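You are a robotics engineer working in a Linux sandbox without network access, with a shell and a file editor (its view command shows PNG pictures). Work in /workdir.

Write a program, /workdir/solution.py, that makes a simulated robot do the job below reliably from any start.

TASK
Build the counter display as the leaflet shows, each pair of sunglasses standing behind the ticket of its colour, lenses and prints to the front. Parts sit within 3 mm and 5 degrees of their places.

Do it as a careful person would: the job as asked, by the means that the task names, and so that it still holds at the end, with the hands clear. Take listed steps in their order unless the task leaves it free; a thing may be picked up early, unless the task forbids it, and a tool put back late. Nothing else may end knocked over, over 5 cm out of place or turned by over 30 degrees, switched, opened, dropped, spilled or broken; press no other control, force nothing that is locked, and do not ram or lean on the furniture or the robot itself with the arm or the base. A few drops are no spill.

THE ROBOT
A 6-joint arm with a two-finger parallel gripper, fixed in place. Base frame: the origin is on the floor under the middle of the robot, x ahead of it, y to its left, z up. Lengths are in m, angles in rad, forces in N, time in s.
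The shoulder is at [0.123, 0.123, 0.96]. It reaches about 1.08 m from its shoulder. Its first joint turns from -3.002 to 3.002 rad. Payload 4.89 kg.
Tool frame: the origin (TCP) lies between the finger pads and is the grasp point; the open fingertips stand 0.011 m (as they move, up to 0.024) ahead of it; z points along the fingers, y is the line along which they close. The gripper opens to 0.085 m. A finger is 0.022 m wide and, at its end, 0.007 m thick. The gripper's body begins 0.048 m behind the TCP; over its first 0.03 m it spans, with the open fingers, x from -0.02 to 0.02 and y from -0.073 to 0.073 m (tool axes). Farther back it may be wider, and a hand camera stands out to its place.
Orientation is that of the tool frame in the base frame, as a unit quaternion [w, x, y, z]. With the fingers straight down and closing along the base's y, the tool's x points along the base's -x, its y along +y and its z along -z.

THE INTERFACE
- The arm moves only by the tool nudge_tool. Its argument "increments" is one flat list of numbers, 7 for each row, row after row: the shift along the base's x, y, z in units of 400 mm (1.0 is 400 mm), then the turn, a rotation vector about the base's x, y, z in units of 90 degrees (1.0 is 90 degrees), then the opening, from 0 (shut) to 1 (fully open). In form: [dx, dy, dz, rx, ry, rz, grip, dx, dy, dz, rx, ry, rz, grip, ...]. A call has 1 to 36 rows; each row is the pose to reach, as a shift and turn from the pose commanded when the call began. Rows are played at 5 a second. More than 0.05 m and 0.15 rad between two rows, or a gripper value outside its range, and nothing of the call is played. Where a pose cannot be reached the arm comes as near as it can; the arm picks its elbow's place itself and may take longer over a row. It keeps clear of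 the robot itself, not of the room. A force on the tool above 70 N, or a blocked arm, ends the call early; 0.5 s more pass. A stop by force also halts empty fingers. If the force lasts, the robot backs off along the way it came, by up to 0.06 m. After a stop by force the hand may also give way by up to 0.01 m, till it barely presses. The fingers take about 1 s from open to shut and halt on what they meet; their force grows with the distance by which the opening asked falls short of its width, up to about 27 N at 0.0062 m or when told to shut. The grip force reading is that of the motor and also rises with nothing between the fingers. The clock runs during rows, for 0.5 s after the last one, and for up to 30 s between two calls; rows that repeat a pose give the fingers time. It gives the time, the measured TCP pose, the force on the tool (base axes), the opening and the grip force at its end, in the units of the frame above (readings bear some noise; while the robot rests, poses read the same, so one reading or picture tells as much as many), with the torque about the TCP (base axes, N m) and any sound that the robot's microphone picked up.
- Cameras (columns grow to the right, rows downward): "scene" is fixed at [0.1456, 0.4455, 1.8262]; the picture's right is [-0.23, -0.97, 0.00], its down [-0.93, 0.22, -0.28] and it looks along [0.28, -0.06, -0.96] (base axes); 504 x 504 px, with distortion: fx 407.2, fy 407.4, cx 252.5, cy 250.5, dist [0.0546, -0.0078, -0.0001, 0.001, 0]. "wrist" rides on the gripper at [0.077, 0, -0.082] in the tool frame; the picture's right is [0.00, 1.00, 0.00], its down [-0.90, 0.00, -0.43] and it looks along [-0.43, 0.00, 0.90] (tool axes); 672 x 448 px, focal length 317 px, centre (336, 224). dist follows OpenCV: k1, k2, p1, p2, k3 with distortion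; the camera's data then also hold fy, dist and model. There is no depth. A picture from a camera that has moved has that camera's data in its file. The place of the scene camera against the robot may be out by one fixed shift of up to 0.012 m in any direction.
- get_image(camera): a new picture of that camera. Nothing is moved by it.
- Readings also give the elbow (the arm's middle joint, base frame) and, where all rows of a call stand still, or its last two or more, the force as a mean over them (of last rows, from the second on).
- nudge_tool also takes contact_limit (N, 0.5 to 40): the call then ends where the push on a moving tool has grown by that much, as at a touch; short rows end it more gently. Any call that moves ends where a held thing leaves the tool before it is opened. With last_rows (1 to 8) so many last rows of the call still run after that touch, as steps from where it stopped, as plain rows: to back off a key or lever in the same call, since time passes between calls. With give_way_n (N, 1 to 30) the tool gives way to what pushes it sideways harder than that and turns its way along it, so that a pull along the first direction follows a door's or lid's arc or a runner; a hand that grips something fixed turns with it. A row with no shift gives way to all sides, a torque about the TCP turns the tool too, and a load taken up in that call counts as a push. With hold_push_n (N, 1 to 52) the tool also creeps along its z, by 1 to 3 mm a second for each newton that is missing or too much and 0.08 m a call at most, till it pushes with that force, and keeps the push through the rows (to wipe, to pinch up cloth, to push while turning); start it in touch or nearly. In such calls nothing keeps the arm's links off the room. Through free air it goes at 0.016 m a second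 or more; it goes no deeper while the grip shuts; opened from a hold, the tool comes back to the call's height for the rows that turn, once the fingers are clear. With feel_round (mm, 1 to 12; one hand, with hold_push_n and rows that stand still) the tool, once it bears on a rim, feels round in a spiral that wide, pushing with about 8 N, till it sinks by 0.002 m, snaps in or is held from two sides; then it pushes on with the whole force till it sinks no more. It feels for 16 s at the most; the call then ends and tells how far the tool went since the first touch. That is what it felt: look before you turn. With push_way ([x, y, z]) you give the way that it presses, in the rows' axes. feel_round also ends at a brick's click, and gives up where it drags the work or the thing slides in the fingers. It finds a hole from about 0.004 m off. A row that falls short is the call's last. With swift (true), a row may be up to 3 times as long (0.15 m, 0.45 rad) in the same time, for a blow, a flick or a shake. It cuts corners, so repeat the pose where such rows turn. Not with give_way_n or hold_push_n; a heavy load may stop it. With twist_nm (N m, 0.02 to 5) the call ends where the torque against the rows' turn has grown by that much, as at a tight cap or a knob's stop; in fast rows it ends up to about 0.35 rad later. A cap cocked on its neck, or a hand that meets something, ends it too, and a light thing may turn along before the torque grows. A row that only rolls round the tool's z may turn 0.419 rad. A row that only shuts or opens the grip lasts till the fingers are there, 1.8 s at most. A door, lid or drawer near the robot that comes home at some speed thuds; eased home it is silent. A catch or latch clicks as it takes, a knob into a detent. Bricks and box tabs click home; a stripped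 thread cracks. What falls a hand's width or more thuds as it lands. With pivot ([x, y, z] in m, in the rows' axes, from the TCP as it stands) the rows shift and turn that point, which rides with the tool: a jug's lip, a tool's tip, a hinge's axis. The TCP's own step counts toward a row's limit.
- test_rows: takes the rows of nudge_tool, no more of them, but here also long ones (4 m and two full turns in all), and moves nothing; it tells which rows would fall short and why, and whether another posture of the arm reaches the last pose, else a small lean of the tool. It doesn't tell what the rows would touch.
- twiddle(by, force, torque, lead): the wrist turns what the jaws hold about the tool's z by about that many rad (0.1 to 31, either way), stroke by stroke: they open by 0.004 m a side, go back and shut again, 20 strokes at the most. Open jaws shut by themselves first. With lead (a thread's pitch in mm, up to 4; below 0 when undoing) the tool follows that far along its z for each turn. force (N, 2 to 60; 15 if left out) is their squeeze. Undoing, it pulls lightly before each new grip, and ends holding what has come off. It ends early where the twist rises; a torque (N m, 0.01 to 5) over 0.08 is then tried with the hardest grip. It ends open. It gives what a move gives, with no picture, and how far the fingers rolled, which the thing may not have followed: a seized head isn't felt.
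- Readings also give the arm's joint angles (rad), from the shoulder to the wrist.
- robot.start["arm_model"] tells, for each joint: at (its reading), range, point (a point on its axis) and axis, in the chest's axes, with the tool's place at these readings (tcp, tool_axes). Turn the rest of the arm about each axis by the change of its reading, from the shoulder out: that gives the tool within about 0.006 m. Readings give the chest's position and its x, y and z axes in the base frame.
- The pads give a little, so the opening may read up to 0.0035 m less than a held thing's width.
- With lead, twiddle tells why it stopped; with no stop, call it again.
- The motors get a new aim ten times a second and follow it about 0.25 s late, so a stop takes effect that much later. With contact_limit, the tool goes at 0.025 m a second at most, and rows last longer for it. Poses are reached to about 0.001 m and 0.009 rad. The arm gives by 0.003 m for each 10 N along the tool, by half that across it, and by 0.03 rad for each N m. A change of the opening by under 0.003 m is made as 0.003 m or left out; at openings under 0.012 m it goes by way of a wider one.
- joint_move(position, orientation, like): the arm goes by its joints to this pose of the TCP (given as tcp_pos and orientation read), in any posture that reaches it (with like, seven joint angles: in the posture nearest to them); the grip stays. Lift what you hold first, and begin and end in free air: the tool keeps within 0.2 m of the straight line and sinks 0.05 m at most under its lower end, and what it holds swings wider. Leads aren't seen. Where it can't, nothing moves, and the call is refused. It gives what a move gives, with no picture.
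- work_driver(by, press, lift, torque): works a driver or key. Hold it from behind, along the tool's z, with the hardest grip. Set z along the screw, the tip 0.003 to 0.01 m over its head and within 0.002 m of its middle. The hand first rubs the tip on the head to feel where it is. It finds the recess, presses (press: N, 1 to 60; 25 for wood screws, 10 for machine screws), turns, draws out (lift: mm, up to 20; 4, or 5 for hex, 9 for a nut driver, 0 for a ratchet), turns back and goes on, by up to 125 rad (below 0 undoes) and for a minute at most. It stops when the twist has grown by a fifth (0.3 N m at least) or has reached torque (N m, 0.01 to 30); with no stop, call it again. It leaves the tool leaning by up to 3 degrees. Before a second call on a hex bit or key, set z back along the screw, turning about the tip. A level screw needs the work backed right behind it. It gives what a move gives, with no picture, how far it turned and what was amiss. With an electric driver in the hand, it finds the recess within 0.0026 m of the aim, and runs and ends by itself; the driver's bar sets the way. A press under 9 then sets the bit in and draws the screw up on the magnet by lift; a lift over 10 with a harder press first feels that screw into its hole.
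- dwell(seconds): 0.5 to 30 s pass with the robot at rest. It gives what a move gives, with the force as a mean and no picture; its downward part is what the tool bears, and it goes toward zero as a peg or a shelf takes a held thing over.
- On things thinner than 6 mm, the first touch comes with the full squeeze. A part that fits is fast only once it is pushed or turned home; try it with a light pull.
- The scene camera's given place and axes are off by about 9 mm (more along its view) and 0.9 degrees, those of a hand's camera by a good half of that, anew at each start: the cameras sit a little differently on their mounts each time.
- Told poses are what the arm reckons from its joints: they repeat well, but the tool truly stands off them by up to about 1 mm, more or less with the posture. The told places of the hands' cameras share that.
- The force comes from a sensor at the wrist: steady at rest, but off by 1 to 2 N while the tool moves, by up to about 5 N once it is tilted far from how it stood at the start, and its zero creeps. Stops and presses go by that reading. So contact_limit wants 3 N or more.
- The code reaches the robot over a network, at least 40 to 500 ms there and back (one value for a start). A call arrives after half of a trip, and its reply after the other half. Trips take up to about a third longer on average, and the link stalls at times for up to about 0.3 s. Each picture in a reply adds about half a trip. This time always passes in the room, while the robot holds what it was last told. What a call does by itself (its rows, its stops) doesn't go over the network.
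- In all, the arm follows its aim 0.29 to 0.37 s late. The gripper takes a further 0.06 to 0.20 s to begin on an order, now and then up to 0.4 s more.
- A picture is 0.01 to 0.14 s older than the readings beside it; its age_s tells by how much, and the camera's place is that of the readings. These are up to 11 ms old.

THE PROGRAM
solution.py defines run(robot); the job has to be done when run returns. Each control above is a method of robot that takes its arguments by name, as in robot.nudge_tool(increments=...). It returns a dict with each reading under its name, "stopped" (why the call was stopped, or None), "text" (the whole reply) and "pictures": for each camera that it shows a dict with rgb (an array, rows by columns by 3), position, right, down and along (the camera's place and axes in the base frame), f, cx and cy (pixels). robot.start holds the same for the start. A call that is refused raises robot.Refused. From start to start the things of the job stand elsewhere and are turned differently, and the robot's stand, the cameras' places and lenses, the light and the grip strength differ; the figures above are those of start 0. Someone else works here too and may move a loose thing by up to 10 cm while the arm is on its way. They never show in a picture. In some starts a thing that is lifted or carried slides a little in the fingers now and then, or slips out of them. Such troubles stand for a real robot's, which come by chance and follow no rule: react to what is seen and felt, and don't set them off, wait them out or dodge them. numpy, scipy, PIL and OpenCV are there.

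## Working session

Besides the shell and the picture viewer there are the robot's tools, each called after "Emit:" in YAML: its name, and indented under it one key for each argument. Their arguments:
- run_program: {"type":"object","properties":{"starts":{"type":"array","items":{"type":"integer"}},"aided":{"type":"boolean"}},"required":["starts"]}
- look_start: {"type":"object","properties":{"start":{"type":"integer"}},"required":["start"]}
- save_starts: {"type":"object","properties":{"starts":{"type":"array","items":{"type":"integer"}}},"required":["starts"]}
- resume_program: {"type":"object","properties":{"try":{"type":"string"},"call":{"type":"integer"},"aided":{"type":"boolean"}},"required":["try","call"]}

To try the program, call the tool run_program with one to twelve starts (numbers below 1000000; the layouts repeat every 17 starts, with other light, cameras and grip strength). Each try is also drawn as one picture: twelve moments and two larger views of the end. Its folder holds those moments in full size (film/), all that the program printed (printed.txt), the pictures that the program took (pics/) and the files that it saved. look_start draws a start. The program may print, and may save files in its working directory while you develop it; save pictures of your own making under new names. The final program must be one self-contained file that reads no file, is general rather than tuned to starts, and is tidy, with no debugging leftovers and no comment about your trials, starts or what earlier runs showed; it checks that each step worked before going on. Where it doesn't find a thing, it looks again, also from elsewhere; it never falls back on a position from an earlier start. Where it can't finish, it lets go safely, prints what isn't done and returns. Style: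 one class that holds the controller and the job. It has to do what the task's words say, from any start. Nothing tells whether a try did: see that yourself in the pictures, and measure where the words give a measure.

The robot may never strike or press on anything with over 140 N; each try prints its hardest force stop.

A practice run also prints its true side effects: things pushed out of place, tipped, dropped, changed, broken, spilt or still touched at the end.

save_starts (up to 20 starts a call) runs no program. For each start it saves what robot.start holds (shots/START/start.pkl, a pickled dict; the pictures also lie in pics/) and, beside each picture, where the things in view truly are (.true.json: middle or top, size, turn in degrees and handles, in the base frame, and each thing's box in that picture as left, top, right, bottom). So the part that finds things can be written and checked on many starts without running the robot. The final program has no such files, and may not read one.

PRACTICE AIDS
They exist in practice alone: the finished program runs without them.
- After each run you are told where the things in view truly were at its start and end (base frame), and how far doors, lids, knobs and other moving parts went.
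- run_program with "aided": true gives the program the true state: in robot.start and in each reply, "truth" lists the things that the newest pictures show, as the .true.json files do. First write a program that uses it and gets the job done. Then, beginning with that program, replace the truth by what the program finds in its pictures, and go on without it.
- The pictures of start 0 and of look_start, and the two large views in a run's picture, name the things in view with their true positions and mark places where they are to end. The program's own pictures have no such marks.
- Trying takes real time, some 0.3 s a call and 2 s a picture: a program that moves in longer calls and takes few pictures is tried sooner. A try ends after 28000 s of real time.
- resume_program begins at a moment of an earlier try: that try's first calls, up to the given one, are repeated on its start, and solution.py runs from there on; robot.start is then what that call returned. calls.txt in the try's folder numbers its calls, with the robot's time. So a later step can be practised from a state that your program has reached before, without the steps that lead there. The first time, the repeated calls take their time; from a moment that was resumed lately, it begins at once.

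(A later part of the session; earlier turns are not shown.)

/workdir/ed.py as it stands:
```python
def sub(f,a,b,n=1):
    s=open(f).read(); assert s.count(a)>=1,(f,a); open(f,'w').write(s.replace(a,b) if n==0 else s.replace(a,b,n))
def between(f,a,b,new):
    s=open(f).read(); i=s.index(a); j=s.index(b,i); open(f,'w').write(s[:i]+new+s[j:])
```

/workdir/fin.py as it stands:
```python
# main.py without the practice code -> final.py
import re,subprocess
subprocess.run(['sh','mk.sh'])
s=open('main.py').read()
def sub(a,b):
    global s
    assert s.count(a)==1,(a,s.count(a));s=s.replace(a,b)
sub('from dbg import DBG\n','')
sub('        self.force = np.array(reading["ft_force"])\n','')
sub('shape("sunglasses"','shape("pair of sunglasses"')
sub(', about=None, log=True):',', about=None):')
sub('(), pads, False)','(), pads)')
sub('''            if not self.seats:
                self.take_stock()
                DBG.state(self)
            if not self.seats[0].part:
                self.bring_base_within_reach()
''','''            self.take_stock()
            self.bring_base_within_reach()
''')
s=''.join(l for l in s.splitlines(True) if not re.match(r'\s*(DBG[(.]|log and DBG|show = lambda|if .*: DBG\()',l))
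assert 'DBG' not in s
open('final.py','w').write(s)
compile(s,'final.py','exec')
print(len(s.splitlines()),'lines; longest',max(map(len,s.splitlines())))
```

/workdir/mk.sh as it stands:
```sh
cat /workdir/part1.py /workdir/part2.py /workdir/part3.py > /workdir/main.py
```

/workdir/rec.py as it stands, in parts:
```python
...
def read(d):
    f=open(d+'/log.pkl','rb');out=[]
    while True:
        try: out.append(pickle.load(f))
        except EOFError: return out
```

```bash
cd /workdir && sed -n 401,790p part3.py
```

```text
                u, v, y = np.eye(3)[[i, j, k]] * np.c_[[si, sj, flip]]
                z, G = -u * np.cos(tilt) - v * np.sin(tilt), np.eye(4)
                tip = (half * (0, 0, 1) + u * max(half[i] - deep, short + 11 * np.sin(tilt) - half[i])
                       + v * max(half[j] - deep, short + 11 * np.cos(tilt) - half[j]))
                G[:3] = np.c_[np.cross(y, z), y, z, tip - z * fingertip(2 * half[k])]
                if gaps(*solids(G, hand_boxes(2 * half[k])[6:]), *solids(np.eye(4), form.boxes)).min() > 0.5:
                    found.append((short / 2 + abs(np.log2(deep / 18)), G, 2 * half[k]))
        return found

    def approach_cost(self, T, gap, part, supports, lift, least=1.5):
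        """What it costs to come down onto the tool pose T and rise from it; infinite with less than the least room."""
        ends = np.array([T, raised(T, lift)])
        if not self.reaches(ends).all():
            return np.inf
        way = self.within_reach([raised(T, dz) for dz in (0, 8, 20, 35, 50, 70, 90, 120)])
        room = self.clearance(way, gap, [t for t in self.things if t is not part and t not in supports]).min()
        if supports:
            room = min(room, gaps(*solids(T, hand_boxes(gap)), *obstacles(supports)).min() + 4)
        spare = self.posture(ends).spare.min()
        tips = apply(T, [(x, y, fingertip(gap)) for x in (-11, 11) for y in (-gap / 2, gap / 2)])
        if room < least or tips[:, 2].min() < self.table - 0.5:
            return np.inf
        return 40 / max(room, 1.5) + 3 * max(1.5 - room, 0) + 0.1 * max(25 - spare, 0)

    def plan_grasp(self, part, seat, jaws=None, least=1.5):
        """The best grasp for taking a part from where it is to its seat, or None."""
        best = None
        goals = [self.base.T @ seat.at @ pose(yaw=2 * np.pi * k / part.form.turns) for k in range(part.form.turns)]
        lift = 30 + (part.sunk if part.on else 0)
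        for cost, G, width in self.grasps(part.form):
            if best and cost + 1.4 > best.cost:
                break
            if not self.reaches(part.T @ G) or jaws is not None and G[:3, 1] @ jaws < 0.5:
                continue
            cost += 4 * sum(np.allclose(G, other) for other in part.failed)
            supports = [self.base] + [s.part for s in seat.on if s.form is CRADLE and s.part]
            placing, k = min((self.approach_cost(goal @ G, width + 7, part, supports, seat.depth + 8), k)
                             for k, goal in enumerate(goals))
            if best and cost + placing > best.cost or np.isinf(placing):
                continue
            for slack, toll in ((22, 0), (14, 1), (8, 3)):
                taking = self.approach_cost(part.T @ G, width + slack, part, [part.on] if part.on else [], lift, least)
                total = cost + placing + taking + toll
                if np.isfinite(total) and (best is None or total < best.cost):
                    best = Record(cost=total, G=G, width=width, opening=width + slack, lift=lift,
                                  turn=pose(yaw=2 * np.pi * k / part.form.turns))
        return best

    def fit_close(self, part, views):
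        """Corrects a part's pose by a picture from just above it. A ticket is taken as upright in its rack's slot."""
        form, others = part.form, self.around(part)
        if part.on and part.on.form is TICKET_RACK:
            sigma, others = (1.5, 1.5, 0, 0, 0, 0.01), self.around(part.on)
            seen = self.fit(TICKET_RACK, self.on_table(part.on.T), views, sigma, others)
            seen = self.fit_ends(TICKET_RACK, seen, views, sigma, others)
            self.shift(part.on, seen.T)
            found = self.convincing(TICKET_RACK, seen) and self.fit_seated(part, views).cover > 0.2
            seen.T = seen.T @ part.slot
        else:
            about = middle(form, part.T)
            length = 2 * extent(form, inv(about) @ part.T)[1, 0]
            step = min(2 / length, 0.1)
            sigma = (1.2, 1.2, 0.3, 0.004, 0.004, 0.02) if part.on else (2, 2, 0.3, 0, 0, 4 / length)
            starts = [part.T]
            if form is not MIRROR:
                spans, steps = (3, 3, 0, 0, 0, 2 * step), (0.6, 0.6, 1, 1, 1, step)
                starts.append(self.search(form, part.T, views, spans, steps, others, about)[0])
            seen = max((self.weigh(part, self.fit(form, T, views, sigma, others, about), views) for T in starts),
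                       key=lambda fit: fit.worth)
            if not part.on:
                seen = self.fit_ends(form, seen, views, sigma, others)
            found = self.convincing(form, seen) and (seen.good > 0.6 or part.on or not stands(part.T))
        DBG("pregrasp", seen.good, seen.count, (inv(part.T) @ seen.T)[:3, 3], np.degrees(rotvec(inv(part.T) @ seen.T)))
        if not found:
            part.astray |= form is GLASSES
            raise Setback(f"the {form.name} is no longer where it was")
        part.T = seen.T

    def close_on(self, part, grasp):
        """Comes down round a part and shuts the fingers on it."""
        form = part.form
        DBG("grasp", grasp.cost, grasp.G[:3, 3], np.degrees(np.arccos(-grasp.G[2, 2])), grasp.opening)
        above = self.headroom(part, part.T @ grasp.G, grasp.opening) + 22
        self.travel(retreat(part.T @ grasp.G, above), grasp.opening)
        self.fit_close(part, [self.picture()])
        T = part.T @ grasp.G
        self.move(self.within_reach(retreat(T, above - 14)), 8.0)
        if self.move(T, 4.0, contact_limit=8) or apart(self.tool, T) < 2:
            self.set_opening(0)
            DBG("gripped", self.gap, grasp.width, self.force, (inv(T) @ self.tool)[:3, 3])
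            if max(grasp.width - 5, 0.6 * grasp.width - 1) < self.gap < grasp.width + 3:
                self.take_hold(part, grasp)
                return
            self.set_opening(grasp.opening)
        part.failed.append(grasp.G)
        self.move(self.within_reach(retreat(T, above)), 8.0)
        raise Setback(f"the fingers did not get hold of the {form.name}")

    def take_hold(self, part, grasp):
        """Notes how a part sits in the fingers that have just shut on it; they square it up between them."""
        miss = inv(self.tool) @ part.T @ grasp.G
        self.grip = twist(np.r_[miss[:3, 3], rotvec(miss)] * (1, 0, 1, 0, 1, 0)) @ inv(grasp.G)
        self.held, part.width = part, grasp.width
        view, others = self.picture(), self.around(part)
        if part.form is TICKET:
            part.T = self.search(TICKET, part.T, [view, self.in_colour(view, part.colour)], (2.1, 0.6, 0, 0, 0, 0),
                                 (0.3, 0.3, 1, 1, 1, 1), others, self.pads(), [(2, 0, 0, 0, 0, 0)])[0]
        seen = self.fit(part.form, part.T, [view], (0.6, 0.5, 0.05, 0.003, 0.002, 0.003), others, self.pads())
        DBG("anchor", seen.good, seen.count, (inv(self.tool @ self.grip) @ seen.T)[:3, 3], np.degrees(seen.x[4]))
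        if self.convincing(part.form, seen):
            self.note_grip(seen.T)
        part.anchor = self.grip

    def note_grip(self, T):
        """Notes that the held part is seen at T.

        Tickets all lie midway between the pads, and the median of their sightings tells where the camera sees that plane.
        """
        self.grip = inv(self.tool) @ T
        if self.held.form is TICKET and self.held.width < 5:
            self.midway.append(apply(self.grip, (0, 0, 3))[1])
            self.grip = pose(y=np.median(self.midway) - self.midway[-1]) @ self.grip

    def pick(self, part, grasp):
        """Takes a part and lifts it clear."""
        self.close_on(part, grasp)
        self.move(shifted(self.tool, (part.T[:3, 2] if part.on else np.eye(3)[2]) * grasp.lift), 6.0)
        slide = self.fit_held(self.picture())
        if slide > 3 and not part.on and self.headroom(part, self.tool, part.width) < 7:
            raise Setback(f"the {part.form.name} has slid to the fingertips")
        if slide > 3 or part.form is MIRROR:
            self.move(self.highest(self.tool, 20), 6.0)
        self.leave_edge()

    def leave_edge(self):
        """Carries the held part in from the table's edge, as far and as low as there is room for it."""
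        edge, things = self.bench.edge, [t for t in self.things if t is not self.held]
        inside = (inv(edge) @ middle(self.held.form, self.tool @ self.grip))[1, 3]
        steps = [np.array((x, y, z)) for y in np.arange(125 - inside, 20, -15) for x in (0, -y / 2, y / 2) for z in (0, 15, 30, 45)]
        for step in sorted(steps, key=lambda step: abs(step[0]) / 3 - step[1] + step[2]):
            start = raised(self.tool, step[2])
            way = np.array([shifted(start, s * edge[:3, :2] @ step[:2]) for s in np.linspace(0, 1, 12)])
            if self.reaches(way, 5).all() and self.clearance(way, self.gap, things, self.held).min() > 7:
                DBG("NOTE inward", inside, step)
                self.play(self.paced(self.tool, way[:1], 8.0) + self.paced(start, way[1:], 20.0) + [way[-1]])
                return
        if steps: DBG("NOTE no inward", inside)

    def pads(self):
        """The frame between the pads that hold a part, with its z plumb down."""
        T = self.tool @ pose(z=fingertip(self.held.width) - 9)
        return T @ turn("y", np.arctan2(-T[2, 0], -T[2, 2]))

    @staticmethod
    def headroom(part, T, opening):
        """How far the tool has to rise from T for its fingertips to pass the part's top."""
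        return apply(part.T, part.form.P)[:, 2].max() - apply(T, [(x, 0, fingertip(opening)) for x in (-11, 11)])[:, 2].min()

    def fit_held(self, view, jolted=False):
        """Measures how the part sits in the fingers; tells how far it has gone.

        By its own weight it can only slide down and swing toward hanging straight; a jolt can move it any way.
        Sunglasses form a wedge between the pads, and slide along their length instead.
        """
        part, form = self.held, self.held.form
        before, anchor, pads = self.tool @ self.grip, self.tool @ part.anchor, self.pads()
        step = 1 / np.linalg.norm(apply(inv(pads) @ anchor, form.P)[:, ::2], axis=1).max()
        weight = apply(inv(pads) @ anchor, form.boxes[0].mean(0))
        hanging = np.clip(-np.arctan2(weight[0], max(weight[2], 8)), -0.7, 0.7)
        jolted = jolted and form is not TICKET
        free = jolted or abs(hanging) > 0.1
        plain = self.in_colour(view, part.colour)
        wedged = form is GLASSES and stands(anchor)
        way, across = (np.eye(6)[0] * np.sign(pads[:3, 0] @ anchor[:3, 0]), np.eye(6)[2]) if wedged else np.eye(6)[[2, 0]]
        swing = np.eye(6)[4]
        probes = [3 * way, 3 * step * swing]

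        def settle(T, loose):
            sigma = np.add((0.1, 0.5, 0.1, 0.003, 0.001, 0.003), 0.2 * across)
            if form is not MIRROR:
                sigma += 0.6 * abs(way) + 0.002 * swing + loose * (0.4 * across + 0.012 * swing)
            seen = self.fit(form, T, [view], sigma, (), pads, False)
            change = inv(pads) @ seen.T @ inv(anchor) @ pads
            seen.change = np.r_[change[:3, 3], rotvec(change)]
            seen.worth = self.support(form, seen.T, [plain], (), pads, probes) - abs(seen.change) @ (0.02 * across + 0.17 * swing)
            return seen

        seen = settle(anchor, False)
        if jolted:
            shaken = settle(anchor, True)
            if shaken.good > seen.good + 0.03:
                seen, part.anchor = shaken, inv(self.tool) @ shaken.T
        if form is not MIRROR:
            slides = np.arange(3 - 6 * jolted, 4 if wedged else np.clip(self.headroom(part, self.tool, part.width), 4, 24), 6)
            swings = np.copysign(free, hanging) * np.arange(0.06 - 0.3 * jolted, free * abs(hanging) + 0.1 + 0.15 * jolted, 0.15)
            starts = [pads @ twist(slide * way + by * swing) @ inv(pads) @ anchor for slide in slides for by in swings]
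            spans, steps = 3 * abs(way) + free * (across + 0.075 * swing), (1, 1, 1, 1, 1.2 * step, 1)
            moved = max((settle(self.search(form, T, [plain], spans, steps, (), pads, probes)[0], free) for T in starts),
                        key=lambda t: t.worth)
            lead = 0.025 if form is GLASSES or moved.good > seen.good + 0.15 else 0.08
            slid = moved.worth > seen.worth + lead and self.convincing(form, moved)
            DBG("held", form.name, "J" * jolted, *[(t.worth, t.good, t.change[:3], np.degrees(t.change[4])) for t in (seen, moved)[:1 + (moved.worth > seen.worth + 0.03)]], "SLID" * int(slid))
            if slid:
                seen, part.anchor = moved, inv(self.tool) @ moved.T
        DBG.fit(self, form, seen, [view], ())
        if self.convincing(form, seen):
            self.note_grip(seen.T)
        part.T = self.tool @ self.grip
        return np.linalg.norm(apply(part.T, form.P) - apply(before, form.P), axis=1).max()

    def fit_placed(self, part, views):
        """Fits a part that sits on the display, near its known pose or, if that fits clearly better, farther off."""
        form, others = part.form, self.around(part)
        flat = form in (CRADLE, HEADER, GLASSES)
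        sigma = (0.7, 0.7, 0.3, 0.008, 0.002 if flat else 0.008, 0.015)
        probes = [(2, 0, 0, 0, 0, 0), (0, 2, 0, 0, 0, 0)]

        def within(x, y, yaw, step):
            T = self.search(form, part.T, views, (x, y, 0, 0, 0, yaw), (step, step, 1, 1, 1, 0.01), others, None, probes)[0]
            return self.weigh(part, self.fit(form, T, views, sigma, others), views)

        near = within(1.5 * (form is not MIRROR), 1.5, 0.03 * flat, 0.5)
        far = within(6, 6, 0.03, 1) if flat else within(0, 10, 0.13, 1) if form is MIRROR else near
        return far if far.worth > near.worth + 0.05 and far.good > near.good else near

    def fit_base(self, views):
        """Corrects the base's pose by what the views show of it and of the parts on it; tells whether it is there."""
        def support(fit):
            return sum(self.support(t.form, fit.T @ inv(self.base.T) @ t.T, views, self.around(t))
                       for t in self.things if self.base in (t, t.on))

        T, others, sigma = self.on_table(self.base.T), self.around(self.base), (1.5, 1.5, 0.5, 0, 0, 0.004)
        seen = self.fit(BASE, T, views, sigma, others)
        if seen.good < 0.65 and seen.count >= 150:
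            T = self.search(BASE, T, views, (6, 6, 0, 0, 0, 0.02), (1.5, 1.5, 1, 1, 1, 0.01), others)[0]
            far = self.fit(BASE, T, views, sigma, others)
            seen = far if far.good > seen.good + 0.1 and support(far) > support(seen) else seen
        DBG("base", seen.good, seen.count, (inv(self.base.T) @ seen.T)[:3, 3], np.degrees(seen.x[5]))
        if seen.good > 0.55 and seen.count >= 80:
            self.shift(self.base, seen.T)
        return self.convincing(BASE, seen)

    def measure_seat(self, seat, view):
        """The pose that a part takes in its seat, from what the picture shows of the base and of the parts beneath."""
        found = self.fit_base([view])
        goal = self.base.T @ seat.at
        offsets = []
        for below in (s for s in seat.on if s.form is not MIRROR):
            part = below.part
            seen = self.fit_placed(part, [view])
            DBG("carrier", part.form.name, seen.good, seen.count, (inv(self.base.T @ below.at) @ seen.T)[:3, 3], np.degrees(rotvec(inv(self.base.T @ below.at) @ seen.T)))
            if self.convincing(part.form, seen):
                part.T, found = seen.T, True
            elif found and seen.count > 150 and seen.good < 0.2:
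                part.astray, below.part, below.trouble = True, None, f"the {part.form.name} is not in its seat"
                raise Setback(below.trouble)
            if part.form is CRADLE:
                share = 1 if seat.form is TICKET else 0.5
                measured = inv(goal) @ part.T @ inv(below.at) @ seat.at
                goal = goal @ pose(*share * measured[:3, 3], share * yaw_of(measured))
            else:
                top = (0, 0, part.form.size[2])
                offsets.append(apply(part.T, top) - apply(self.base.T @ below.at, top))
        if offsets:
            goal = shifted(goal, np.mean(offsets, axis=0) * (1, 1, 0))
        return goal if found else None

    def present_ticket(self, mouth):
        """Brings the hand to the pose that holds a ticket in its slot's mouth, as closely as the joints allow."""
        for allowed in (0.6, 0.7, 0.9, 1.3):
            if not self.align(raised(mouth, 3.7), contact_limit=4):
                break
            self.play([mouth] * 3, contact_limit=3)
            DBG("insert", (0, 0), self.tool[2, 3] - mouth[2, 3] + 6.3, self.force, (inv(mouth) @ self.tool)[:3, 3])
            if abs((inv(mouth) @ self.tool)[:2, 3]).max() < allowed:
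                return True
        return False

    def insert(self, seat, goal, offsets):
        """Lowers the held part into its seat, trying beside the aim where it lands on the rim; tells whether it went in.

        A push would tip a cradle: sunglasses are only set down, and a ticket is left at its slot's mouth to sink in.
        """
        form, depth, home = seat.form, seat.depth, goal @ inv(self.grip)
        if form is TICKET:
            return self.present_ticket(raised(home, depth - 0.7))
        floor, limit, done = {GLASSES: (2, 3, 3.3), MIRROR: (-6, 3, 30)}.get(form, (-6, 8, 0.35 * depth + 0.5))
        for offset in [(0, 0)] if form is GLASSES else offsets:
            aim = shifted(home, goal[:3, :2] @ offset)
            if not self.align(raised(aim, depth + 3), contact_limit=4):
                return False
            heights = np.r_[np.arange(depth + 2, max(depth - 12, 8), -1.0), np.arange(depth - 12, 8, -4),
                            np.arange(floor, min(8, depth + 2), 1.0)[::-1], floor]
            self.play([raised(aim, h) for h in heights], contact_limit=limit)
            for _ in range(2):
                left = self.tool[2, 3] - home[2, 3]
                if form is GLASSES or not 2 < left < depth - (8 if form is MIRROR else 1):
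                    break
                DBG("push on", left, (inv(goal) @ self.tool @ self.grip)[:2, 3])
                self.move(raised(self.tool, floor - left), 3.0 if form is MIRROR else 1.0, contact_limit=limit + 3)
            DBG("insert", offset, self.tool[2, 3] - home[2, 3], self.force, (inv(goal) @ self.tool @ self.grip)[:3, 3])
            if self.tool[2, 3] - home[2, 3] < done:
                return True
            self.move(raised(self.tool, max(depth + 4 - self.tool[2, 3] + home[2, 3], 3)), 4.0)
            if self.fit_held(self.picture(), True) > 1.5:
                break
        return False

    def hover(self, goal, height, extra=0.0):
        """The tool's pose that holds the part so high over a goal, and up to so much higher as the arm reaches."""
        return self.within_reach(self.highest(raised(goal @ inv(self.grip), height), extra))

    def lower_onto(self, goal, depth=0.0):
        """Carries the held part over a resting pose and lowers it until it touches."""
        self.travel(self.hover(goal, depth + 8, 25))
        self.fit_held(self.picture())
        self.move(raised(goal @ inv(self.grip), -6), 2.0, contact_limit=4)
        DBG("rested", self.force, (inv(goal) @ self.tool @ self.grip)[:3, 3])

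    def let_go(self, part, T):
        """Opens the fingers round a part that rests at T, and lifts them clear."""
        part.T, self.held = T, None
        if part.form is TICKET:
            self.set_opening(part.width + 3.5)
        self.set_opening(max(part.width + 7, 13))
        if abs(self.tool[2, 1]) > 0.3:
            self.move(retreat(self.tool, 45), 4.0)
        self.move(self.within_reach(raised(self.tool, self.headroom(part, self.tool, self.opening) + 18)), 8.0)

    def square_up(self, grasp, anew, rest=None):
        """Stands the held mirror on the base, to feel whether it has slid in the fingers.

        If it has, or if a new hold is due, they take one while they stay loosely round it.
        """
        def early():
            return (self.tool @ self.grip)[2, 3] - rest[2, 3] > 2.5

        part, rest = self.held, self.base.T @ REST @ grasp.turn if rest is None else rest
        if not self.reaches(raised(rest @ grasp.G, 45)):
            return
        for _ in range(3):
            self.lower_onto(rest)
            if early():
                self.move(raised(rest @ inv(self.grip), -6), 2.0, contact_limit=4)
            DBG("NOTE square", (self.tool @ self.grip)[2, 3] - rest[2, 3], anew)
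            if not (anew or early()):
                break
            self.held, anew = None, False
            self.set_opening(part.width + 7)
            self.move(rest @ grasp.G, 4.0, contact_limit=8)
            self.set_opening(0)
            part.T = rest
            self.take_hold(part, grasp)
        self.move(raised(self.tool, 45), 6.0)

    def find_mirror_end(self):
        """Notes if the mirror is held well off its middle, by what its near end shows against two backgrounds."""
        views, probes = [self.picture()], [(2, 0, 0, 0, 0, 0)]
        self.move(self.highest(self.tool, 40), 6.0)
        views.append(self.picture())
        views[0].tool, T = views[1].tool, self.held.T
        seen, worth = self.search(MIRROR, T, views, (14, 0, 0, 0, 0, 0), (0.4, 1, 1, 1, 1, 1), probes=probes)
        DBG("NOTE end", (inv(T) @ seen)[0, 3], worth - self.support(MIRROR, T, views, probes=probes))
        if apart(seen, T) > 2.6 and worth > self.support(MIRROR, T, views, probes=probes) + 0.1:
            self.grip = self.held.anchor = inv(self.tool) @ seen

    def place(self, seat, grasp):
        """Carries the held part to its seat, puts it in and lets go.

        The mirror, whose sliding does not show, passes over the uprights as high as it can.
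        """
        part = self.held
        for offsets in MIRROR_AIMS if part.form is MIRROR else AIMS:
            beside = self.base.T @ pose(0, -seat.aside) @ seat.at @ grasp.turn
            self.travel(self.hover(beside, seat.depth + 8, 20))
            self.fit_held(self.picture())
            jolted = not self.move(self.hover(beside, seat.depth + 8), 5.0, contact_limit=4)
            view = self.picture()
            if self.fit_held(view, jolted) > 3 or jolted:
                self.move(self.hover(beside, seat.depth + 8), 5.0, contact_limit=4)
                view = self.picture()
            goal = self.measure_seat(seat, view)
            if goal is None:
                self.sight(self.base)
                continue
            goal = goal @ grasp.turn
            way = [self.hover(T, seat.depth + 8, 25) for T in (beside, goal) if part.form is MIRROR]
            way.append(self.hover(goal, seat.depth + 8))
            if all(self.move(T, 5.0, contact_limit=4) for T in way) and self.insert(seat, goal, offsets):
                break
```

```bash
cd /workdir && sed -n 791,1160p part3.py
```

```text
            self.move(self.within_reach(raised(self.tool, 12)), 4.0)
            self.fit_held(self.picture(), True)
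            if part.form is MIRROR:
                self.square_up(grasp, True)
                self.find_mirror_end()
        else:
            part.failed.append(grasp.G)
            raise Setback(f"the {seat.form.name} did not go into its seat")
        part.on, part.slot, part.sunk, part.astray = self.base, seat.at, seat.depth, False
        self.let_go(part, goal @ inv(grasp.turn))

    def proper(self, seat):
        """The pose that a seat has on its cradle, or else on the base."""
        for below in seat.on:
            if below.form is CRADLE and below.part:
                return below.part.T @ inv(below.at) @ seat.at
        return self.base.T @ seat.at

    def in_place(self, seat, part):
        """Whether a part lies within the tolerance of its seat; sunglasses, which have play, are first held to a closer one."""
        ideal = self.proper(seat)
        miss = middle(seat.form, part.T)[:3, 3] - middle(seat.form, ideal)[:3, 3]
        limit = 2.3 if seat.form is GLASSES and len(part.failed) < 2 else 3.2
        return np.linalg.norm(miss[:2]) < limit and abs(miss[2]) < 3 and angle(ideal, part.T) < 5 * DEG

    def sits_right(self, seat, part, views):
        """Measures a part in its seat; tells whether it is in place, or at least not seen to be out of it."""
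        seen = free = self.fit_placed(part, views)
        if seen.count < (200 if part.form is MIRROR else 100):
            return True
        if part.colour or seen.good < 0.55 and part.form is not MIRROR:
            free = max((self.fit_free(part, raised(seen.T, h), views) for h in (0, min(seat.depth, 10) / 2)),
                       key=lambda fit: fit.worth)
        show = lambda s, ideal=self.proper(seat): (s.good, s.worth, (inv(middle(part.form, ideal)) @ middle(part.form, s.T))[:3, 3], np.degrees(rotvec(inv(ideal) @ s.T)))
        DBG("placed", part.form.name, seen.count, show(seen), show(free))
        if free.worth + 0.25 * free.good > seen.worth + 0.25 * seen.good + 0.06:
            seen = free
        part.astray = not self.convincing(part.form, seen)
        if not part.astray:
            part.T = seen.T
        return not part.astray and self.in_place(seat, part)

    def check(self, seat, part):
        """Looks at a part in its seat from two sides, and marks the seat as filled if it is in place."""
        views = [self.picture(), self.look(middle(part.form, part.T)[:3, 3], 170 + part.form.size[2] / 2, self.heading, 38 * DEG)]
        self.fit_base(views)
        for below in seat.on:
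            if below.form is CRADLE:
                self.sits_right(below, below.part, views)
        if self.sits_right(seat, part, views):
            seat.part, part.astray = part, False
        return seat.part is part

    def put_away(self):
        """Sets the held part down where it came from, or failing that right below."""
        part = self.held
        if part.form is MIRROR:
            part.on, part.slot, part.sunk = part.home
        goal = part.on.T @ part.slot if part.on else part.origin
        try:
            self.lower_onto(goal, part.sunk if part.on else 0)
            early = max((self.tool @ self.grip)[2, 3] - goal[2, 3], 0)
            part.astray = early > 5
            self.let_go(part, raised(goal, early * part.astray))
        except Setback:
            if self.held:
                self.set_down_here()

    def set_down_here(self):
        """Lowers the held part, well inside the table's edge, until it touches something, and lets go."""
        part, edge = self.held, self.bench.edge
        with contextlib.suppress(Setback):
            inside = (inv(edge) @ middle(part.form, self.tool @ self.grip))[1, 3]
            if inside < 70:
                self.move(shifted(self.tool, edge[:3, 1] * (70 - inside)), 8.0, contact_limit=8)
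            self.move(raised(self.tool, self.table - 5 - extent(part.form, self.tool @ self.grip)[0, 2]), 4.0, contact_limit=4)
            self.let_go(part, self.tool @ self.grip)
        self.held, part.astray = None, True

    def plan_turn(self, part, R, holds, spots, steepest):
        """The best hold and goal for turning a part to the attitude R and setting it down at one of the spots, or None.

        Where the hand would have to lean more than one of the steepest angles, the part is left to tip the rest of the way.
        """
        form, others, plans = part.form, obstacles([t for t in self.things if t is not part], self.fixtures[1:]), []
        options = [(hold, np.arccos(np.clip(-(R @ hold.G)[2, 2], -1, 1)), limit * DEG) for hold in holds for limit in steepest]
        options = [(hold.cost + 10 * max(lean - limit, 0), hold, max(lean - limit, 0)) for hold, lean, limit in options
                   if lean - limit < (65 * DEG if form is GLASSES else 0)]
        for cost, hold, short in sorted(options, key=lambda option: option[0])[:12]:
            axis = np.cross((R @ hold.G)[:3, 2], (0, 0, -1))
            U = twist(np.r_[0, 0, 0, axis * short / max(np.linalg.norm(axis), 1e-9)]) @ R
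            foot = form.P[np.argmin(form.P @ U[2, :3])]
            rest = resting(form, R)
            leaning = pose(*(apply(rest, foot) - apply(U, foot))[:2], -extent(form, U)[0, 2]) @ U
            usable = spots[self.reaches(spots @ leaning @ hold.G, 20)]
            goals = usable @ leaning
            room = np.minimum(*(gaps(*solids(usable @ T, form.boxes), *others).min(-1) for T in (leaning, rest))) - 20 * short
            tolls = (apart(goals, part.T) / 100 + angle(goals, part.T) + np.maximum(self.radius(goals) - 720, 0) / 30
                     + np.maximum(60 - room, 0) / 10)
            tried = ((cost + tolls[i] + self.approach_cost(goals[i] @ hold.G, hold.width + 7, part, [], 30), hold, goals[i])
                     for i in [i for i in np.argsort(tolls) if room[i] > 10][:200])
            plans += itertools.islice((plan for plan in tried if np.isfinite(plan[0])), 30)
        return min(plans, key=lambda plan: plan[0], default=None)

    def spots_for(self, form, R):
        """Level frames on the table at which a shape in the attitude R is safe from falling over the edge."""
        grid = itertools.product(*(np.arange(a + 20, b, 30) for a, b in zip(self.bench.low, self.bench.high)))
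        spots = np.array([self.bench.T @ pose(x, y, 0, k * np.pi / 4) for x, y in grid for k in range(8)])
        size, inward = np.ptp(extent(form, R), axis=0), (inv(self.bench.edge) @ spots)[:, 1]
        return spots[inward[:, 3] - abs(inward[:, :2]) @ size[:2] / 2 > 40 + 0.7 * size[2]]

    def stand_up(self, part):
        """Sets a fallen part down upright, or else so that the next turn can do that, or else where there is more room.

        Sunglasses can be stood up only when they lie on their lenses.
        """
        holds = [Record(G=G, width=width, opening=width + slack, lift=30,
                        cost=cost + toll + 4 * sum(np.allclose(G, other) for other in part.failed)
                        + self.approach_cost(part.T @ G, width + slack, part, [], 30, -6))
                 for cost, G, width in self.slant_grasps(part.form) if (part.T @ G)[2, 2] < -0.5 and abs((part.T @ G)[2, 1]) < 0.6
                 for slack, toll in ((18, 0), (9, 2))]
        if part.form is not GLASSES:
            aims = [(R, self.spots_for(part.form, R), (60,)) for R in (np.eye(4), ON_SIDE, inv(ON_SIDE))
                    if R[2, 2] > 0.5 or R[2, :3] @ part.T[2, :3] < 0.7]
        elif part.T[2, 1] > 0.7:
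            aims = [(np.eye(4), np.array([self.bench.edge @ pose(x, 24, 0, np.pi) for x in range(-550, 551, 25)]), (91,))]
        else:
            aims = [(ON_FACE, self.spots_for(GLASSES, np.eye(4)), (35, 62))]
        usable = [hold for hold in holds if np.isfinite(hold.cost)]
        plan = next(filter(None, (self.plan_turn(part, R, usable, *where) for R, *where in aims)), None)
        if usable and not plan:
            wanted = min(holds, key=lambda hold: (aims[0][0] @ hold.G)[2, 2])
            spots = self.spots_for(part.form, part.T)
            hands = spots @ raised(resting(part.form, part.T), 10) @ wanted.G
            room = self.clearance(hands, wanted.opening, [t for t in self.things if t is not part])
            roomy = self.reaches(hands, 40) & (room > 12) & (apart(spots, self.on_table(middle(part.form, part.T))) > 50)
            plan = self.plan_turn(part, part.T, usable, spots[roomy], (60,))
        if plan is None:
            return self.rake(part)
        cost, hold, goal = plan
        DBG("NOTE stand up", cost, goal[2, :3], (inv(self.bench.T) @ goal)[:2, 3], hold.G[:3, 2:].T)
        part.origin, part.on = part.T, None
        self.pick(part, hold)
        self.lower_onto(goal)
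        self.let_go(part, goal)
        part.astray, part.sunk = True, 0

    def plan_draw(self, thing, wall, depth, opening, distance):
        """The tool's poses that hook the fingertips so deep behind a wall's top edge and draw it along its y, or None."""
        for tilt, flip in itertools.product((10, 20, 30, 40, 50, -5, -20), (1, -1)):
            hook = pose(0, -depth * max(np.tan(tilt * DEG), 0) - 4, -depth, flip * 90 * DEG)
            T = wall @ hook @ turn("y", flip * tilt * DEG) @ DOWN @ pose(11 * flip, 0, -fingertip(opening))
            way = np.array([raised(T, 35), raised(T, 15)] + [shifted(T, wall[:3, 1] * d) for d in np.linspace(0, distance + 4, 8)])
            others = [t for t in self.things if t is not thing]
            if self.reaches(way, 3).all() and self.clearance(way, opening, others).min() > 3:
                return Record(way=way, opening=opening, shift=wall[:3, 1] * distance)
        return None

    def draw(self, thing, plan, pace=4.0, force=25):
        """Draws a thing along with the fingertips."""
        DBG("draw", plan.shift, np.degrees(np.arccos(-plan.way[0, 2, 2])))
        self.travel(plan.way[0], plan.opening)
        seen = self.fit(thing.form, thing.T, [self.picture()], (2, 2, 0.3, 0, 0, 0.02), self.around(thing),
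                        middle(thing.form, thing.T))
        if not self.convincing(thing.form, seen):
            raise Setback(f"the {thing.form.name} is no longer where it was")
        way = seen.T @ inv(thing.T) @ plan.way
        self.move(way[2], 3.0, contact_limit=5)
        self.move(way[-1], pace, contact_limit=force)
        DBG("drawn", self.force, (inv(way[-1]) @ self.tool)[:3, 3])
        self.move(shifted(self.tool, -4 * plan.shift / np.linalg.norm(plan.shift)), pace)
        self.move(self.within_reach(raised(self.tool, 45)), 8.0)
        self.shift(thing, shifted(seen.T, plan.shift))

    def set_upright(self, seat):
        """Pushes a cradle that has tipped forward back by its front, with a finger on each side of its ticket."""
        cradle = seat.part
        plan = self.plan_draw(cradle, pose(*apply(cradle.T, (0, -25.5, 22)), yaw_of(self.base.T)), 6, 60.0, 3.5)
        if plan:
            self.draw(cradle, plan, 1.0, 3)
            for other in self.seats:
                if other.part and seat in (other, *other.on):
                    other.part.T = self.base.T @ other.at

    def room_after(self, part, way):
        """The room that a part has once it is drawn that far over the table; none where it cannot get there."""
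        swept = np.array([shifted(part.T, s * way) for s in np.linspace(0, 1, 20)])
        others = obstacles([t for t in self.things if t is not part], self.fixtures[2:])
        room = gaps(*solids(swept, part.form.boxes), *others).min(-1)
        end = (inv(self.bench.T) @ middle(part.form, swept[-1]))[:2, 3]
        free = room.min() > min(room[0] - 1, 5) and (end > self.bench.low + 25).all() and (end < self.bench.high).all()
        return room[-1] if free else -np.inf

    def rake(self, part):
        """Draws a fallen part to where it lies nearer and has more room."""
        def trouble(way):
            return (max(self.radius(shifted(frame, way)) - 820, 0) / 10 + max(50 - self.room_after(part, way), 0) / 5
                    + np.linalg.norm(way) / 100)

        frame = middle(part.form, part.T)
        sides = [frame @ pose(yaw=k * np.pi / 2) for k in range(4)]
        for side, distance in sorted(itertools.product(sides, range(30, 151, 20)), key=lambda o: trouble(o[0][:3, 1] * o[1]))[:8]:
            low, high = extent(part.form, inv(side) @ part.T)
            plan = self.plan_draw(part, side @ pose(0, low[1], high[2]), min(high[2] - low[2] - 0.5, 0.75 * (high[2] - low[2]) + 1),
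                                  np.clip(0.5 * (high[0] - low[0]) - 8, 2, 70), distance)
            if plan and np.isfinite(trouble(plan.shift)):
                part.astray = True
                return self.draw(part, plan)
        raise Setback(f"no way was found to stand the {part.form.name} up")

    def bring_base_within_reach(self):
        """Draws the base nearer, by less than 5 cm, where the arm cannot lift a part over its seat."""
        origin = self.base.T
        for _ in range(3):
            spare = min(self.posture(np.array([raised(self.base.T @ seat.at @ G, seat.depth + 8) for cost, G, _ in
                                               self.grasps(seat.form) if cost < 4])).spare.max() for seat in self.seats[:4])
            distance = min(14 - 1.1 * spare, 46 - apart(origin, self.base.T))
            DBG("spare", spare)
            if spare > 8 or distance < 3:
                return
            facing = self.base.T[:2, 1] @ (self.arm.root[:2] - self.base.T[:2, 3]) > 0
            plan = self.plan_draw(self.base, self.base.T @ pose(yaw=0 if facing else np.pi) @ pose(0, -95, 22), 12, 60.0, distance)
            if plan:
                self.draw(self.base, plan)
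                self.sight(self.base)

    def free_cradle(self, part, seat):
        """Draws a cradle by its recess to where it can be grasped."""
        start = part.T
        for distance, side in itertools.product(range(20, 201, 20), range(4)):
            wall = start @ pose(0, 6, 22, side * 90 * DEG) @ pose(0, 78 if side % 2 else 16.5)
            if np.isinf(self.room_after(part, wall[:3, 1] * (distance + 10))):
                continue
            plan = self.plan_draw(part, wall, 4.5, 6.0 if side % 2 else 60.0, distance + 8)
            part.T = shifted(start, wall[:3, 1] * distance)
            grasp = plan and self.plan_grasp(part, seat)
            part.T = start
            if grasp:
                self.draw(part, plan)
                return self.sight(part)
        raise Setback("the cradle cannot be drawn to where it can be grasped")

    def choose_part(self, seat):
        """The part for a seat, such that the parts left over suit the seats left over."""
        seated = [s.part for s in self.seats]
        parts = [t for t in self.things if t.form is seat.form and t.colour == seat.colour and t not in seated]
        seats = [seat] + [s for s in self.seats if s.form is seat.form and s.colour == seat.colour and not s.part and s is not seat]
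        if not parts:
            raise Setback(f"the {seat.form.name} is lost")
        if len(parts) == 1 or seat.form is not CRADLE or any(t.astray or t.on for t in parts):
            return min(parts, key=lambda t: (not t.astray and t.on is not self.base, self.radius(t.T)))
        costs = [[getattr(self.plan_grasp(part, s), "cost", 100 + 50 * (s is seat)) for part in parts] for s in seats]
        DBG("NOTE costs", np.array(costs))
        return parts[linear_sum_assignment(costs)[1][0]]

    def fill(self, seat):
        """Brings a part of the right kind to a seat."""
        part = self.choose_part(seat)
        DBG("=====", seat.form.name, seat.colour, seat.at[:3, 3])
        DBG.state(self)
        if not part.astray and part.on is not self.base:
            self.sight(part)
        if part.astray:
            self.recover(part, seat)
        if part.on is self.base:
            if self.in_place(seat, part) and self.check(seat, part):
                return
            if part.astray:
                raise Setback(f"the {part.form.name} was not made out in its seat")
        if part.form.lettering and part.on is not self.base:
            self.read_front(part)
        if not stands(part.T):
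            return self.stand_up(part)
        if part.on and part.on.form is TICKET_RACK:
            part.T = part.on.T @ part.slot
        grasp = self.plan_grasp(part, seat)
        if grasp is None and part.form is CRADLE:
            self.free_cradle(part, seat)
            grasp = self.plan_grasp(part, seat)
        if grasp is None and part.form is not MIRROR:
            grasp = self.plan_grasp(part, seat, least=-5)
            if grasp is None and not part.on:
                return self.stand_up(part)
        part.origin = part.T
        if grasp is None and part.form is MIRROR:
            first = self.plan_grasp(part, Record(at=REST, on=[], depth=0))
            if first:
                self.pick(part, first)
                part.T = rest = self.base.T @ REST @ first.turn
                grasp = self.plan_grasp(part, seat, first.G[:3, 1])
                if grasp:
                    self.square_up(grasp, True, rest)
        elif grasp:
            self.pick(part, grasp)
            if part.form is MIRROR:
                self.square_up(grasp, False)
        if grasp is None:
            raise Setback(f"no grasp was found for the {part.form.name}")
        self.place(seat, grasp)
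        if not self.check(seat, part):
            DBG("NOTE askew")
            part.failed.append(grasp.G)
            raise Setback(f"the {part.form.name} does not sit right")

    def inspect(self):
        """Looks the display over from three sides; tells whether it was in order.

        It empties the seats whose parts are out of place and carry nothing, and sets tipped cradles upright.
        """
        views = [self.look(apply(self.base.T, (0, -35, 80)), 300, self.heading + swing * DEG, pitch * DEG)
                 for swing, pitch in ((-40, 45), (0, 5), (40, 45))]
        self.fit_base(views)
        filled = [seat for seat in self.seats if seat.part]
        for seat in filled:
            seat.trouble = None if self.sits_right(seat, seat.part, views) else f"the {seat.form.name} does not sit right"
            if seat.trouble: DBG("NOTE final", seat.form.name, seat.colour, seat.at[:2, 3])
        wrong = [seat for seat in filled if seat.trouble and not any(seat in other.on for other in filled)]
        tipped = [seat for seat in filled if seat.form is CRADLE and rotvec(inv(self.base.T) @ seat.part.T)[0] > 1.8 * DEG]
        for seat in tipped:
            with contextlib.suppress(Setback):
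                self.set_upright(seat)
        for seat in wrong:
            seat.part = None
        return not wrong and not tipped

    def fill_seats(self, last_step):
        """Fills the empty seats up to that step in their order, each once its carriers are in place; tries anew after a setback."""
        while True:
            waiting = [seat for seat in self.seats if seat.step <= last_step and not seat.part and seat.tries < 8
                       and all(below.part for below in seat.on)]
            if not waiting:
                return
            seat = waiting[0]
            seat.tries += 1
            try:
                self.fill(seat)
                seat.trouble = None if seat.part else f"the {seat.form.name} has fallen over"
            except Setback as setback:
                DBG("SETBACK", setback)
                seat.trouble = str(setback)
                if self.held:
                    self.put_away()

    def build(self):
        """Does the job, and prints what is left undone."""
        try:
            if not self.seats:
                self.take_stock()
                DBG.state(self)
            if not self.seats[0].part:
                self.bring_base_within_reach()
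            for last_step in (7, 8):
                for _ in range(3):
                    self.fill_seats(last_step)
                    DBG.state(self)
                    if self.inspect():
                        break
                self.fill_seats(last_step)
        except Setback as setback:
            print(f"Stopped: {setback}.")
            if self.held:
                self.set_down_here()
        for seat in self.seats:
            if seat.trouble:
                print(f"Not done: step {seat.step}, {seat.colour + ' ' if seat.colour else ''}{seat.form.name}: {seat.trouble}.")


def run(robot):
    DisplayBuilder(robot).build()
```

```bash
cd /workdir && cat s2.sh && grep -h "placed sunglasses" runs/06[01]*/printed.txt 2>/dev/null | head -5; ls runs | tail -30; cat w2.py
```

```text
python3 sm.py "$@" | grep -v -E "mirror ins -?[0-5] \| #[0-9]+ NOTE square -?[012]... False$|^   ins  \| #[0-9]+ draw [^|]*$" | sed -E 's/NOTE recover \(([0-9.]+ [0-9.]+) [^|]*/rec \1 /g' | cut -c1-260
059_start119
059_start125
059_start129
059_start131
059_start132
059_start133
059_start134
059_start135
059_start136
059_start137
060_start135
060_start138
060_start139
060_start140
060_start141
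060_start142
060_start143
060_start144
060_start145
060_start146
061_start147
061_start148
061_start149
061_start150
061_start151
061_start152
061_start153
061_start154
061_start158
061_start162
import glob,re,numpy as np,rec,sys
from sm import *
np.set_printoptions(suppress=True,precision=2)
rows={}
for d in [d for a in sys.argv[1:] for d in sorted(glob.glob('runs/'+a+'_start*'))]:
    try: L=rec.read(d)
    except Exception as e: continue
    seen={};B=None
    for a,k,r in L[-14:]:
        tr=r.get('truth') or [];tr=tr['things'] if isinstance(tr,dict) else tr
        for t in tr:
            if 'display base' in t['name']: B=pose(t['centre'][0]*1000,t['centre'][1]*1000,740,t['yaw']*DEG);by=t['yaw']
        for t in tr:
            kind=[k for k in SEAT if k in t['name']]
            if kind and B is not None:
                p=apply(inv(B),np.array(t['centre'])*1000);e=p-np.array(SEAT[kind[0]]);i=np.argmin(np.linalg.norm(e,axis=1));seen[(kind[0],i)]=e[i]
    for (k,i),e in seen.items():
        if np.linalg.norm(e)<8: rows.setdefault(k,[]).append(np.r_[e,i])
for k,R in rows.items():
    R=np.array(R);n=np.linalg.norm(R[:,:2],axis=1);print(k,len(R),R[:,:3].mean(0),R[:,:3].std(0),np.sort(n)[-4:])
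```

```bash
cd /workdir && python3 w2.py 058 059 060 061; cat lg.sh; sh lg.sh 061_start158 0 9999 | grep "placed sung" | cut -c1-220
```

```text
short post 62 [0.1  0.16 0.  ] [0.44 0.61 0.  ] [1.21 1.41 1.62 1.78]
cradle 124 [0.03 0.46 0.  ] [0.57 0.73 0.  ] [2.   2.13 2.19 2.29]
ticket 123 [-0.01  0.35 -0.02] [0.69 0.71 0.13] [1.88 1.94 1.96 2.22]
tall post 62 [0.21 0.11 0.  ] [0.48 0.6  0.  ] [1.32 1.32 1.41 1.77]
sunglasses 88 [0.01 0.53 0.3 ] [1.   1.02 0.  ] [2.6  2.69 3.13 3.61]
# lg.sh run_start [from]
grep -v -E "travel (None|0|30) |stock|rack |plan " runs/$1/dbg.txt | sed -e 's/stopped in row \([0-9]*\): the force on the tool changed by as much[ a]*/touch@\1 /' | awk -v a=${2:-0} -v b=${3:-9999} '{n=substr($1,2)+0; if(n>=a&&n<=b) print}' | cut -c1-170
#572 placed sunglasses 1161 (0.82 0.52 [0.27 0.76 0.23] [-0.47 0.02 -1.62]) (0.82 0.51 [0.26 0.76 0.39] [-0.32 -0.04 -1.65])
#598 placed sunglasses 1094 (0.80 0.48 [0.15 -0.18 -0.03] [-0.66 0.29 -0.04]) (0.80 0.49 [0.15 -0.19 0.15] [-0.61 0.44 -0.02])
#622 placed sunglasses 1111 (0.74 0.44 [2.12 0.55 0.54] [0.05 0.41 -0.54]) (0.76 0.44 [2.13 0.65 0.79] [0.45 0.47 -0.54])
#648 placed sunglasses 1078 (0.83 0.51 [1.06 0.97 0.01] [-1.06 0.15 0.32]) (0.84 0.51 [1.10 0.94 0.11] [-1.15 0.12 0.32])
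#654 placed sunglasses 1732 (0.69 0.50 [0.04 1.00 -0.02] [-0.56 0.05 -1.50]) (0.69 0.49 [-0.01 0.97 -0.17] [-0.81 0.09 -1.51])
#654 placed sunglasses 1724 (0.76 0.47 [-0.16 -0.05 -0.16] [-0.77 0.19 -0.21]) (0.75 0.47 [-0.13 -0.03 -0.27] [-0.80 0.14 -0.24])
#654 placed sunglasses 1453 (0.60 0.44 [1.90 0.91 0.50] [-0.25 0.18 -0.19]) (0.60 0.44 [1.86 0.95 0.49] [-0.02 -0.01 -0.26])
#654 placed sunglasses 1167 (0.66 0.44 [0.85 1.12 0.16] [-1.21 0.17 -0.11]) (0.64 0.46 [0.78 1.31 0.34] [0.00 0.21 -0.26])
```

```bash
cd /workdir && cat > g1.py <<'E'
import glob,re,numpy as np,sys
rows=[]
for d in [d for a in sys.argv[1:] for d in sorted(glob.glob('runs/'+a+'_start*'))]:
    try: L=open(d+'/dbg.txt').read().splitlines()
    except: continue
    last=None
    for l in L:
        m=re.match(r'#(\d+) placed (\w+) \d+ \(\S+ \S+ \[(\S+) (\S+) (\S+)\]',l)
        if not m: continue
        if m[2]=='cradle': last=(m[1],float(m[3]),float(m[4]))
        if m[2]=='sunglasses' and last and last[0]==m[1] and sum(x.startswith('#'+m[1]+' placed sung') for x in L)==1:
            rows.append((d[5:],float(m[3]),float(m[4]),last[1],last[2]))
R=np.array([r[1:] for r in rows]);n=np.hypot(R[:,0],R[:,1]);nb=np.hypot(R[:,0]+R[:,2],R[:,1]+R[:,3])
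print(len(R),R.mean(0),R.std(0))
for i in np.argsort(-np.maximum(n,nb))[:16]: print(rows[i],round(n[i],2),round(nb[i],2))
E
python3 g1.py 059 060 061
```

```text
124 [ 0.21145161  0.44177419 -0.17346774  0.46      ] [0.83804563 0.71001368 0.53657072 0.52425216]
('060_start140', 3.15, -0.12, -0.57, 0.53) 3.15 2.61
('060_start144', 0.9, 2.42, 0.13, 0.33) 2.58 2.94
('059_start132', 2.82, -0.19, -0.13, 1.0) 2.83 2.81
('059_start129', 2.24, -0.35, 0.31, 1.08) 2.27 2.65
('061_start150', -2.15, 1.24, 0.24, 0.56) 2.48 2.62
('061_start153', -0.51, -1.05, -0.43, -1.35) 1.17 2.58
('060_start138', -0.93, 1.3, -0.16, 1.03) 1.6 2.57
('061_start162', 1.32, 0.57, 0.96, 0.49) 1.44 2.51
('060_start142', 0.25, -0.94, -0.35, -1.56) 0.97 2.5
('059_start125', -0.94, 1.96, 0.18, 0.42) 2.17 2.5
('061_start153', 1.98, -0.36, -0.0, 1.61) 2.01 2.34
('060_start143', -1.01, 1.95, 0.44, 0.23) 2.2 2.25
('060_start140', -0.48, 1.56, -1.09, 0.05) 1.63 2.25
('059_start132', -0.93, 1.03, -0.11, 0.96) 1.39 2.25
('060_start135', -0.27, 1.42, 0.15, 0.82) 1.45 2.24
('061_start158', 2.12, 0.55, 0.03, 0.01) 2.19 2.22
```

```bash
cd /workdir && python3 - <<'E'
from ed import sub
sub('part3.py','limit = 2.3 if','limit = 2.0 if')
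s=open('part2.py').read()
open('part2.py','w').write(s.rstrip('\n')+'\n\n')
E
sh mk.sh; python3 fin.py; python3 lint.py; cp wrapper.py solution.py; ls resume.txt; for i in 1 2 3; do cp part$i.py p${i}_v17.py; done
```

```text
2084 lines; longest 132
never called run
never called __init__
fields never read {'maxiter', 'eps'} set()
ls: cannot access 'resume.txt': No such file or directory
```

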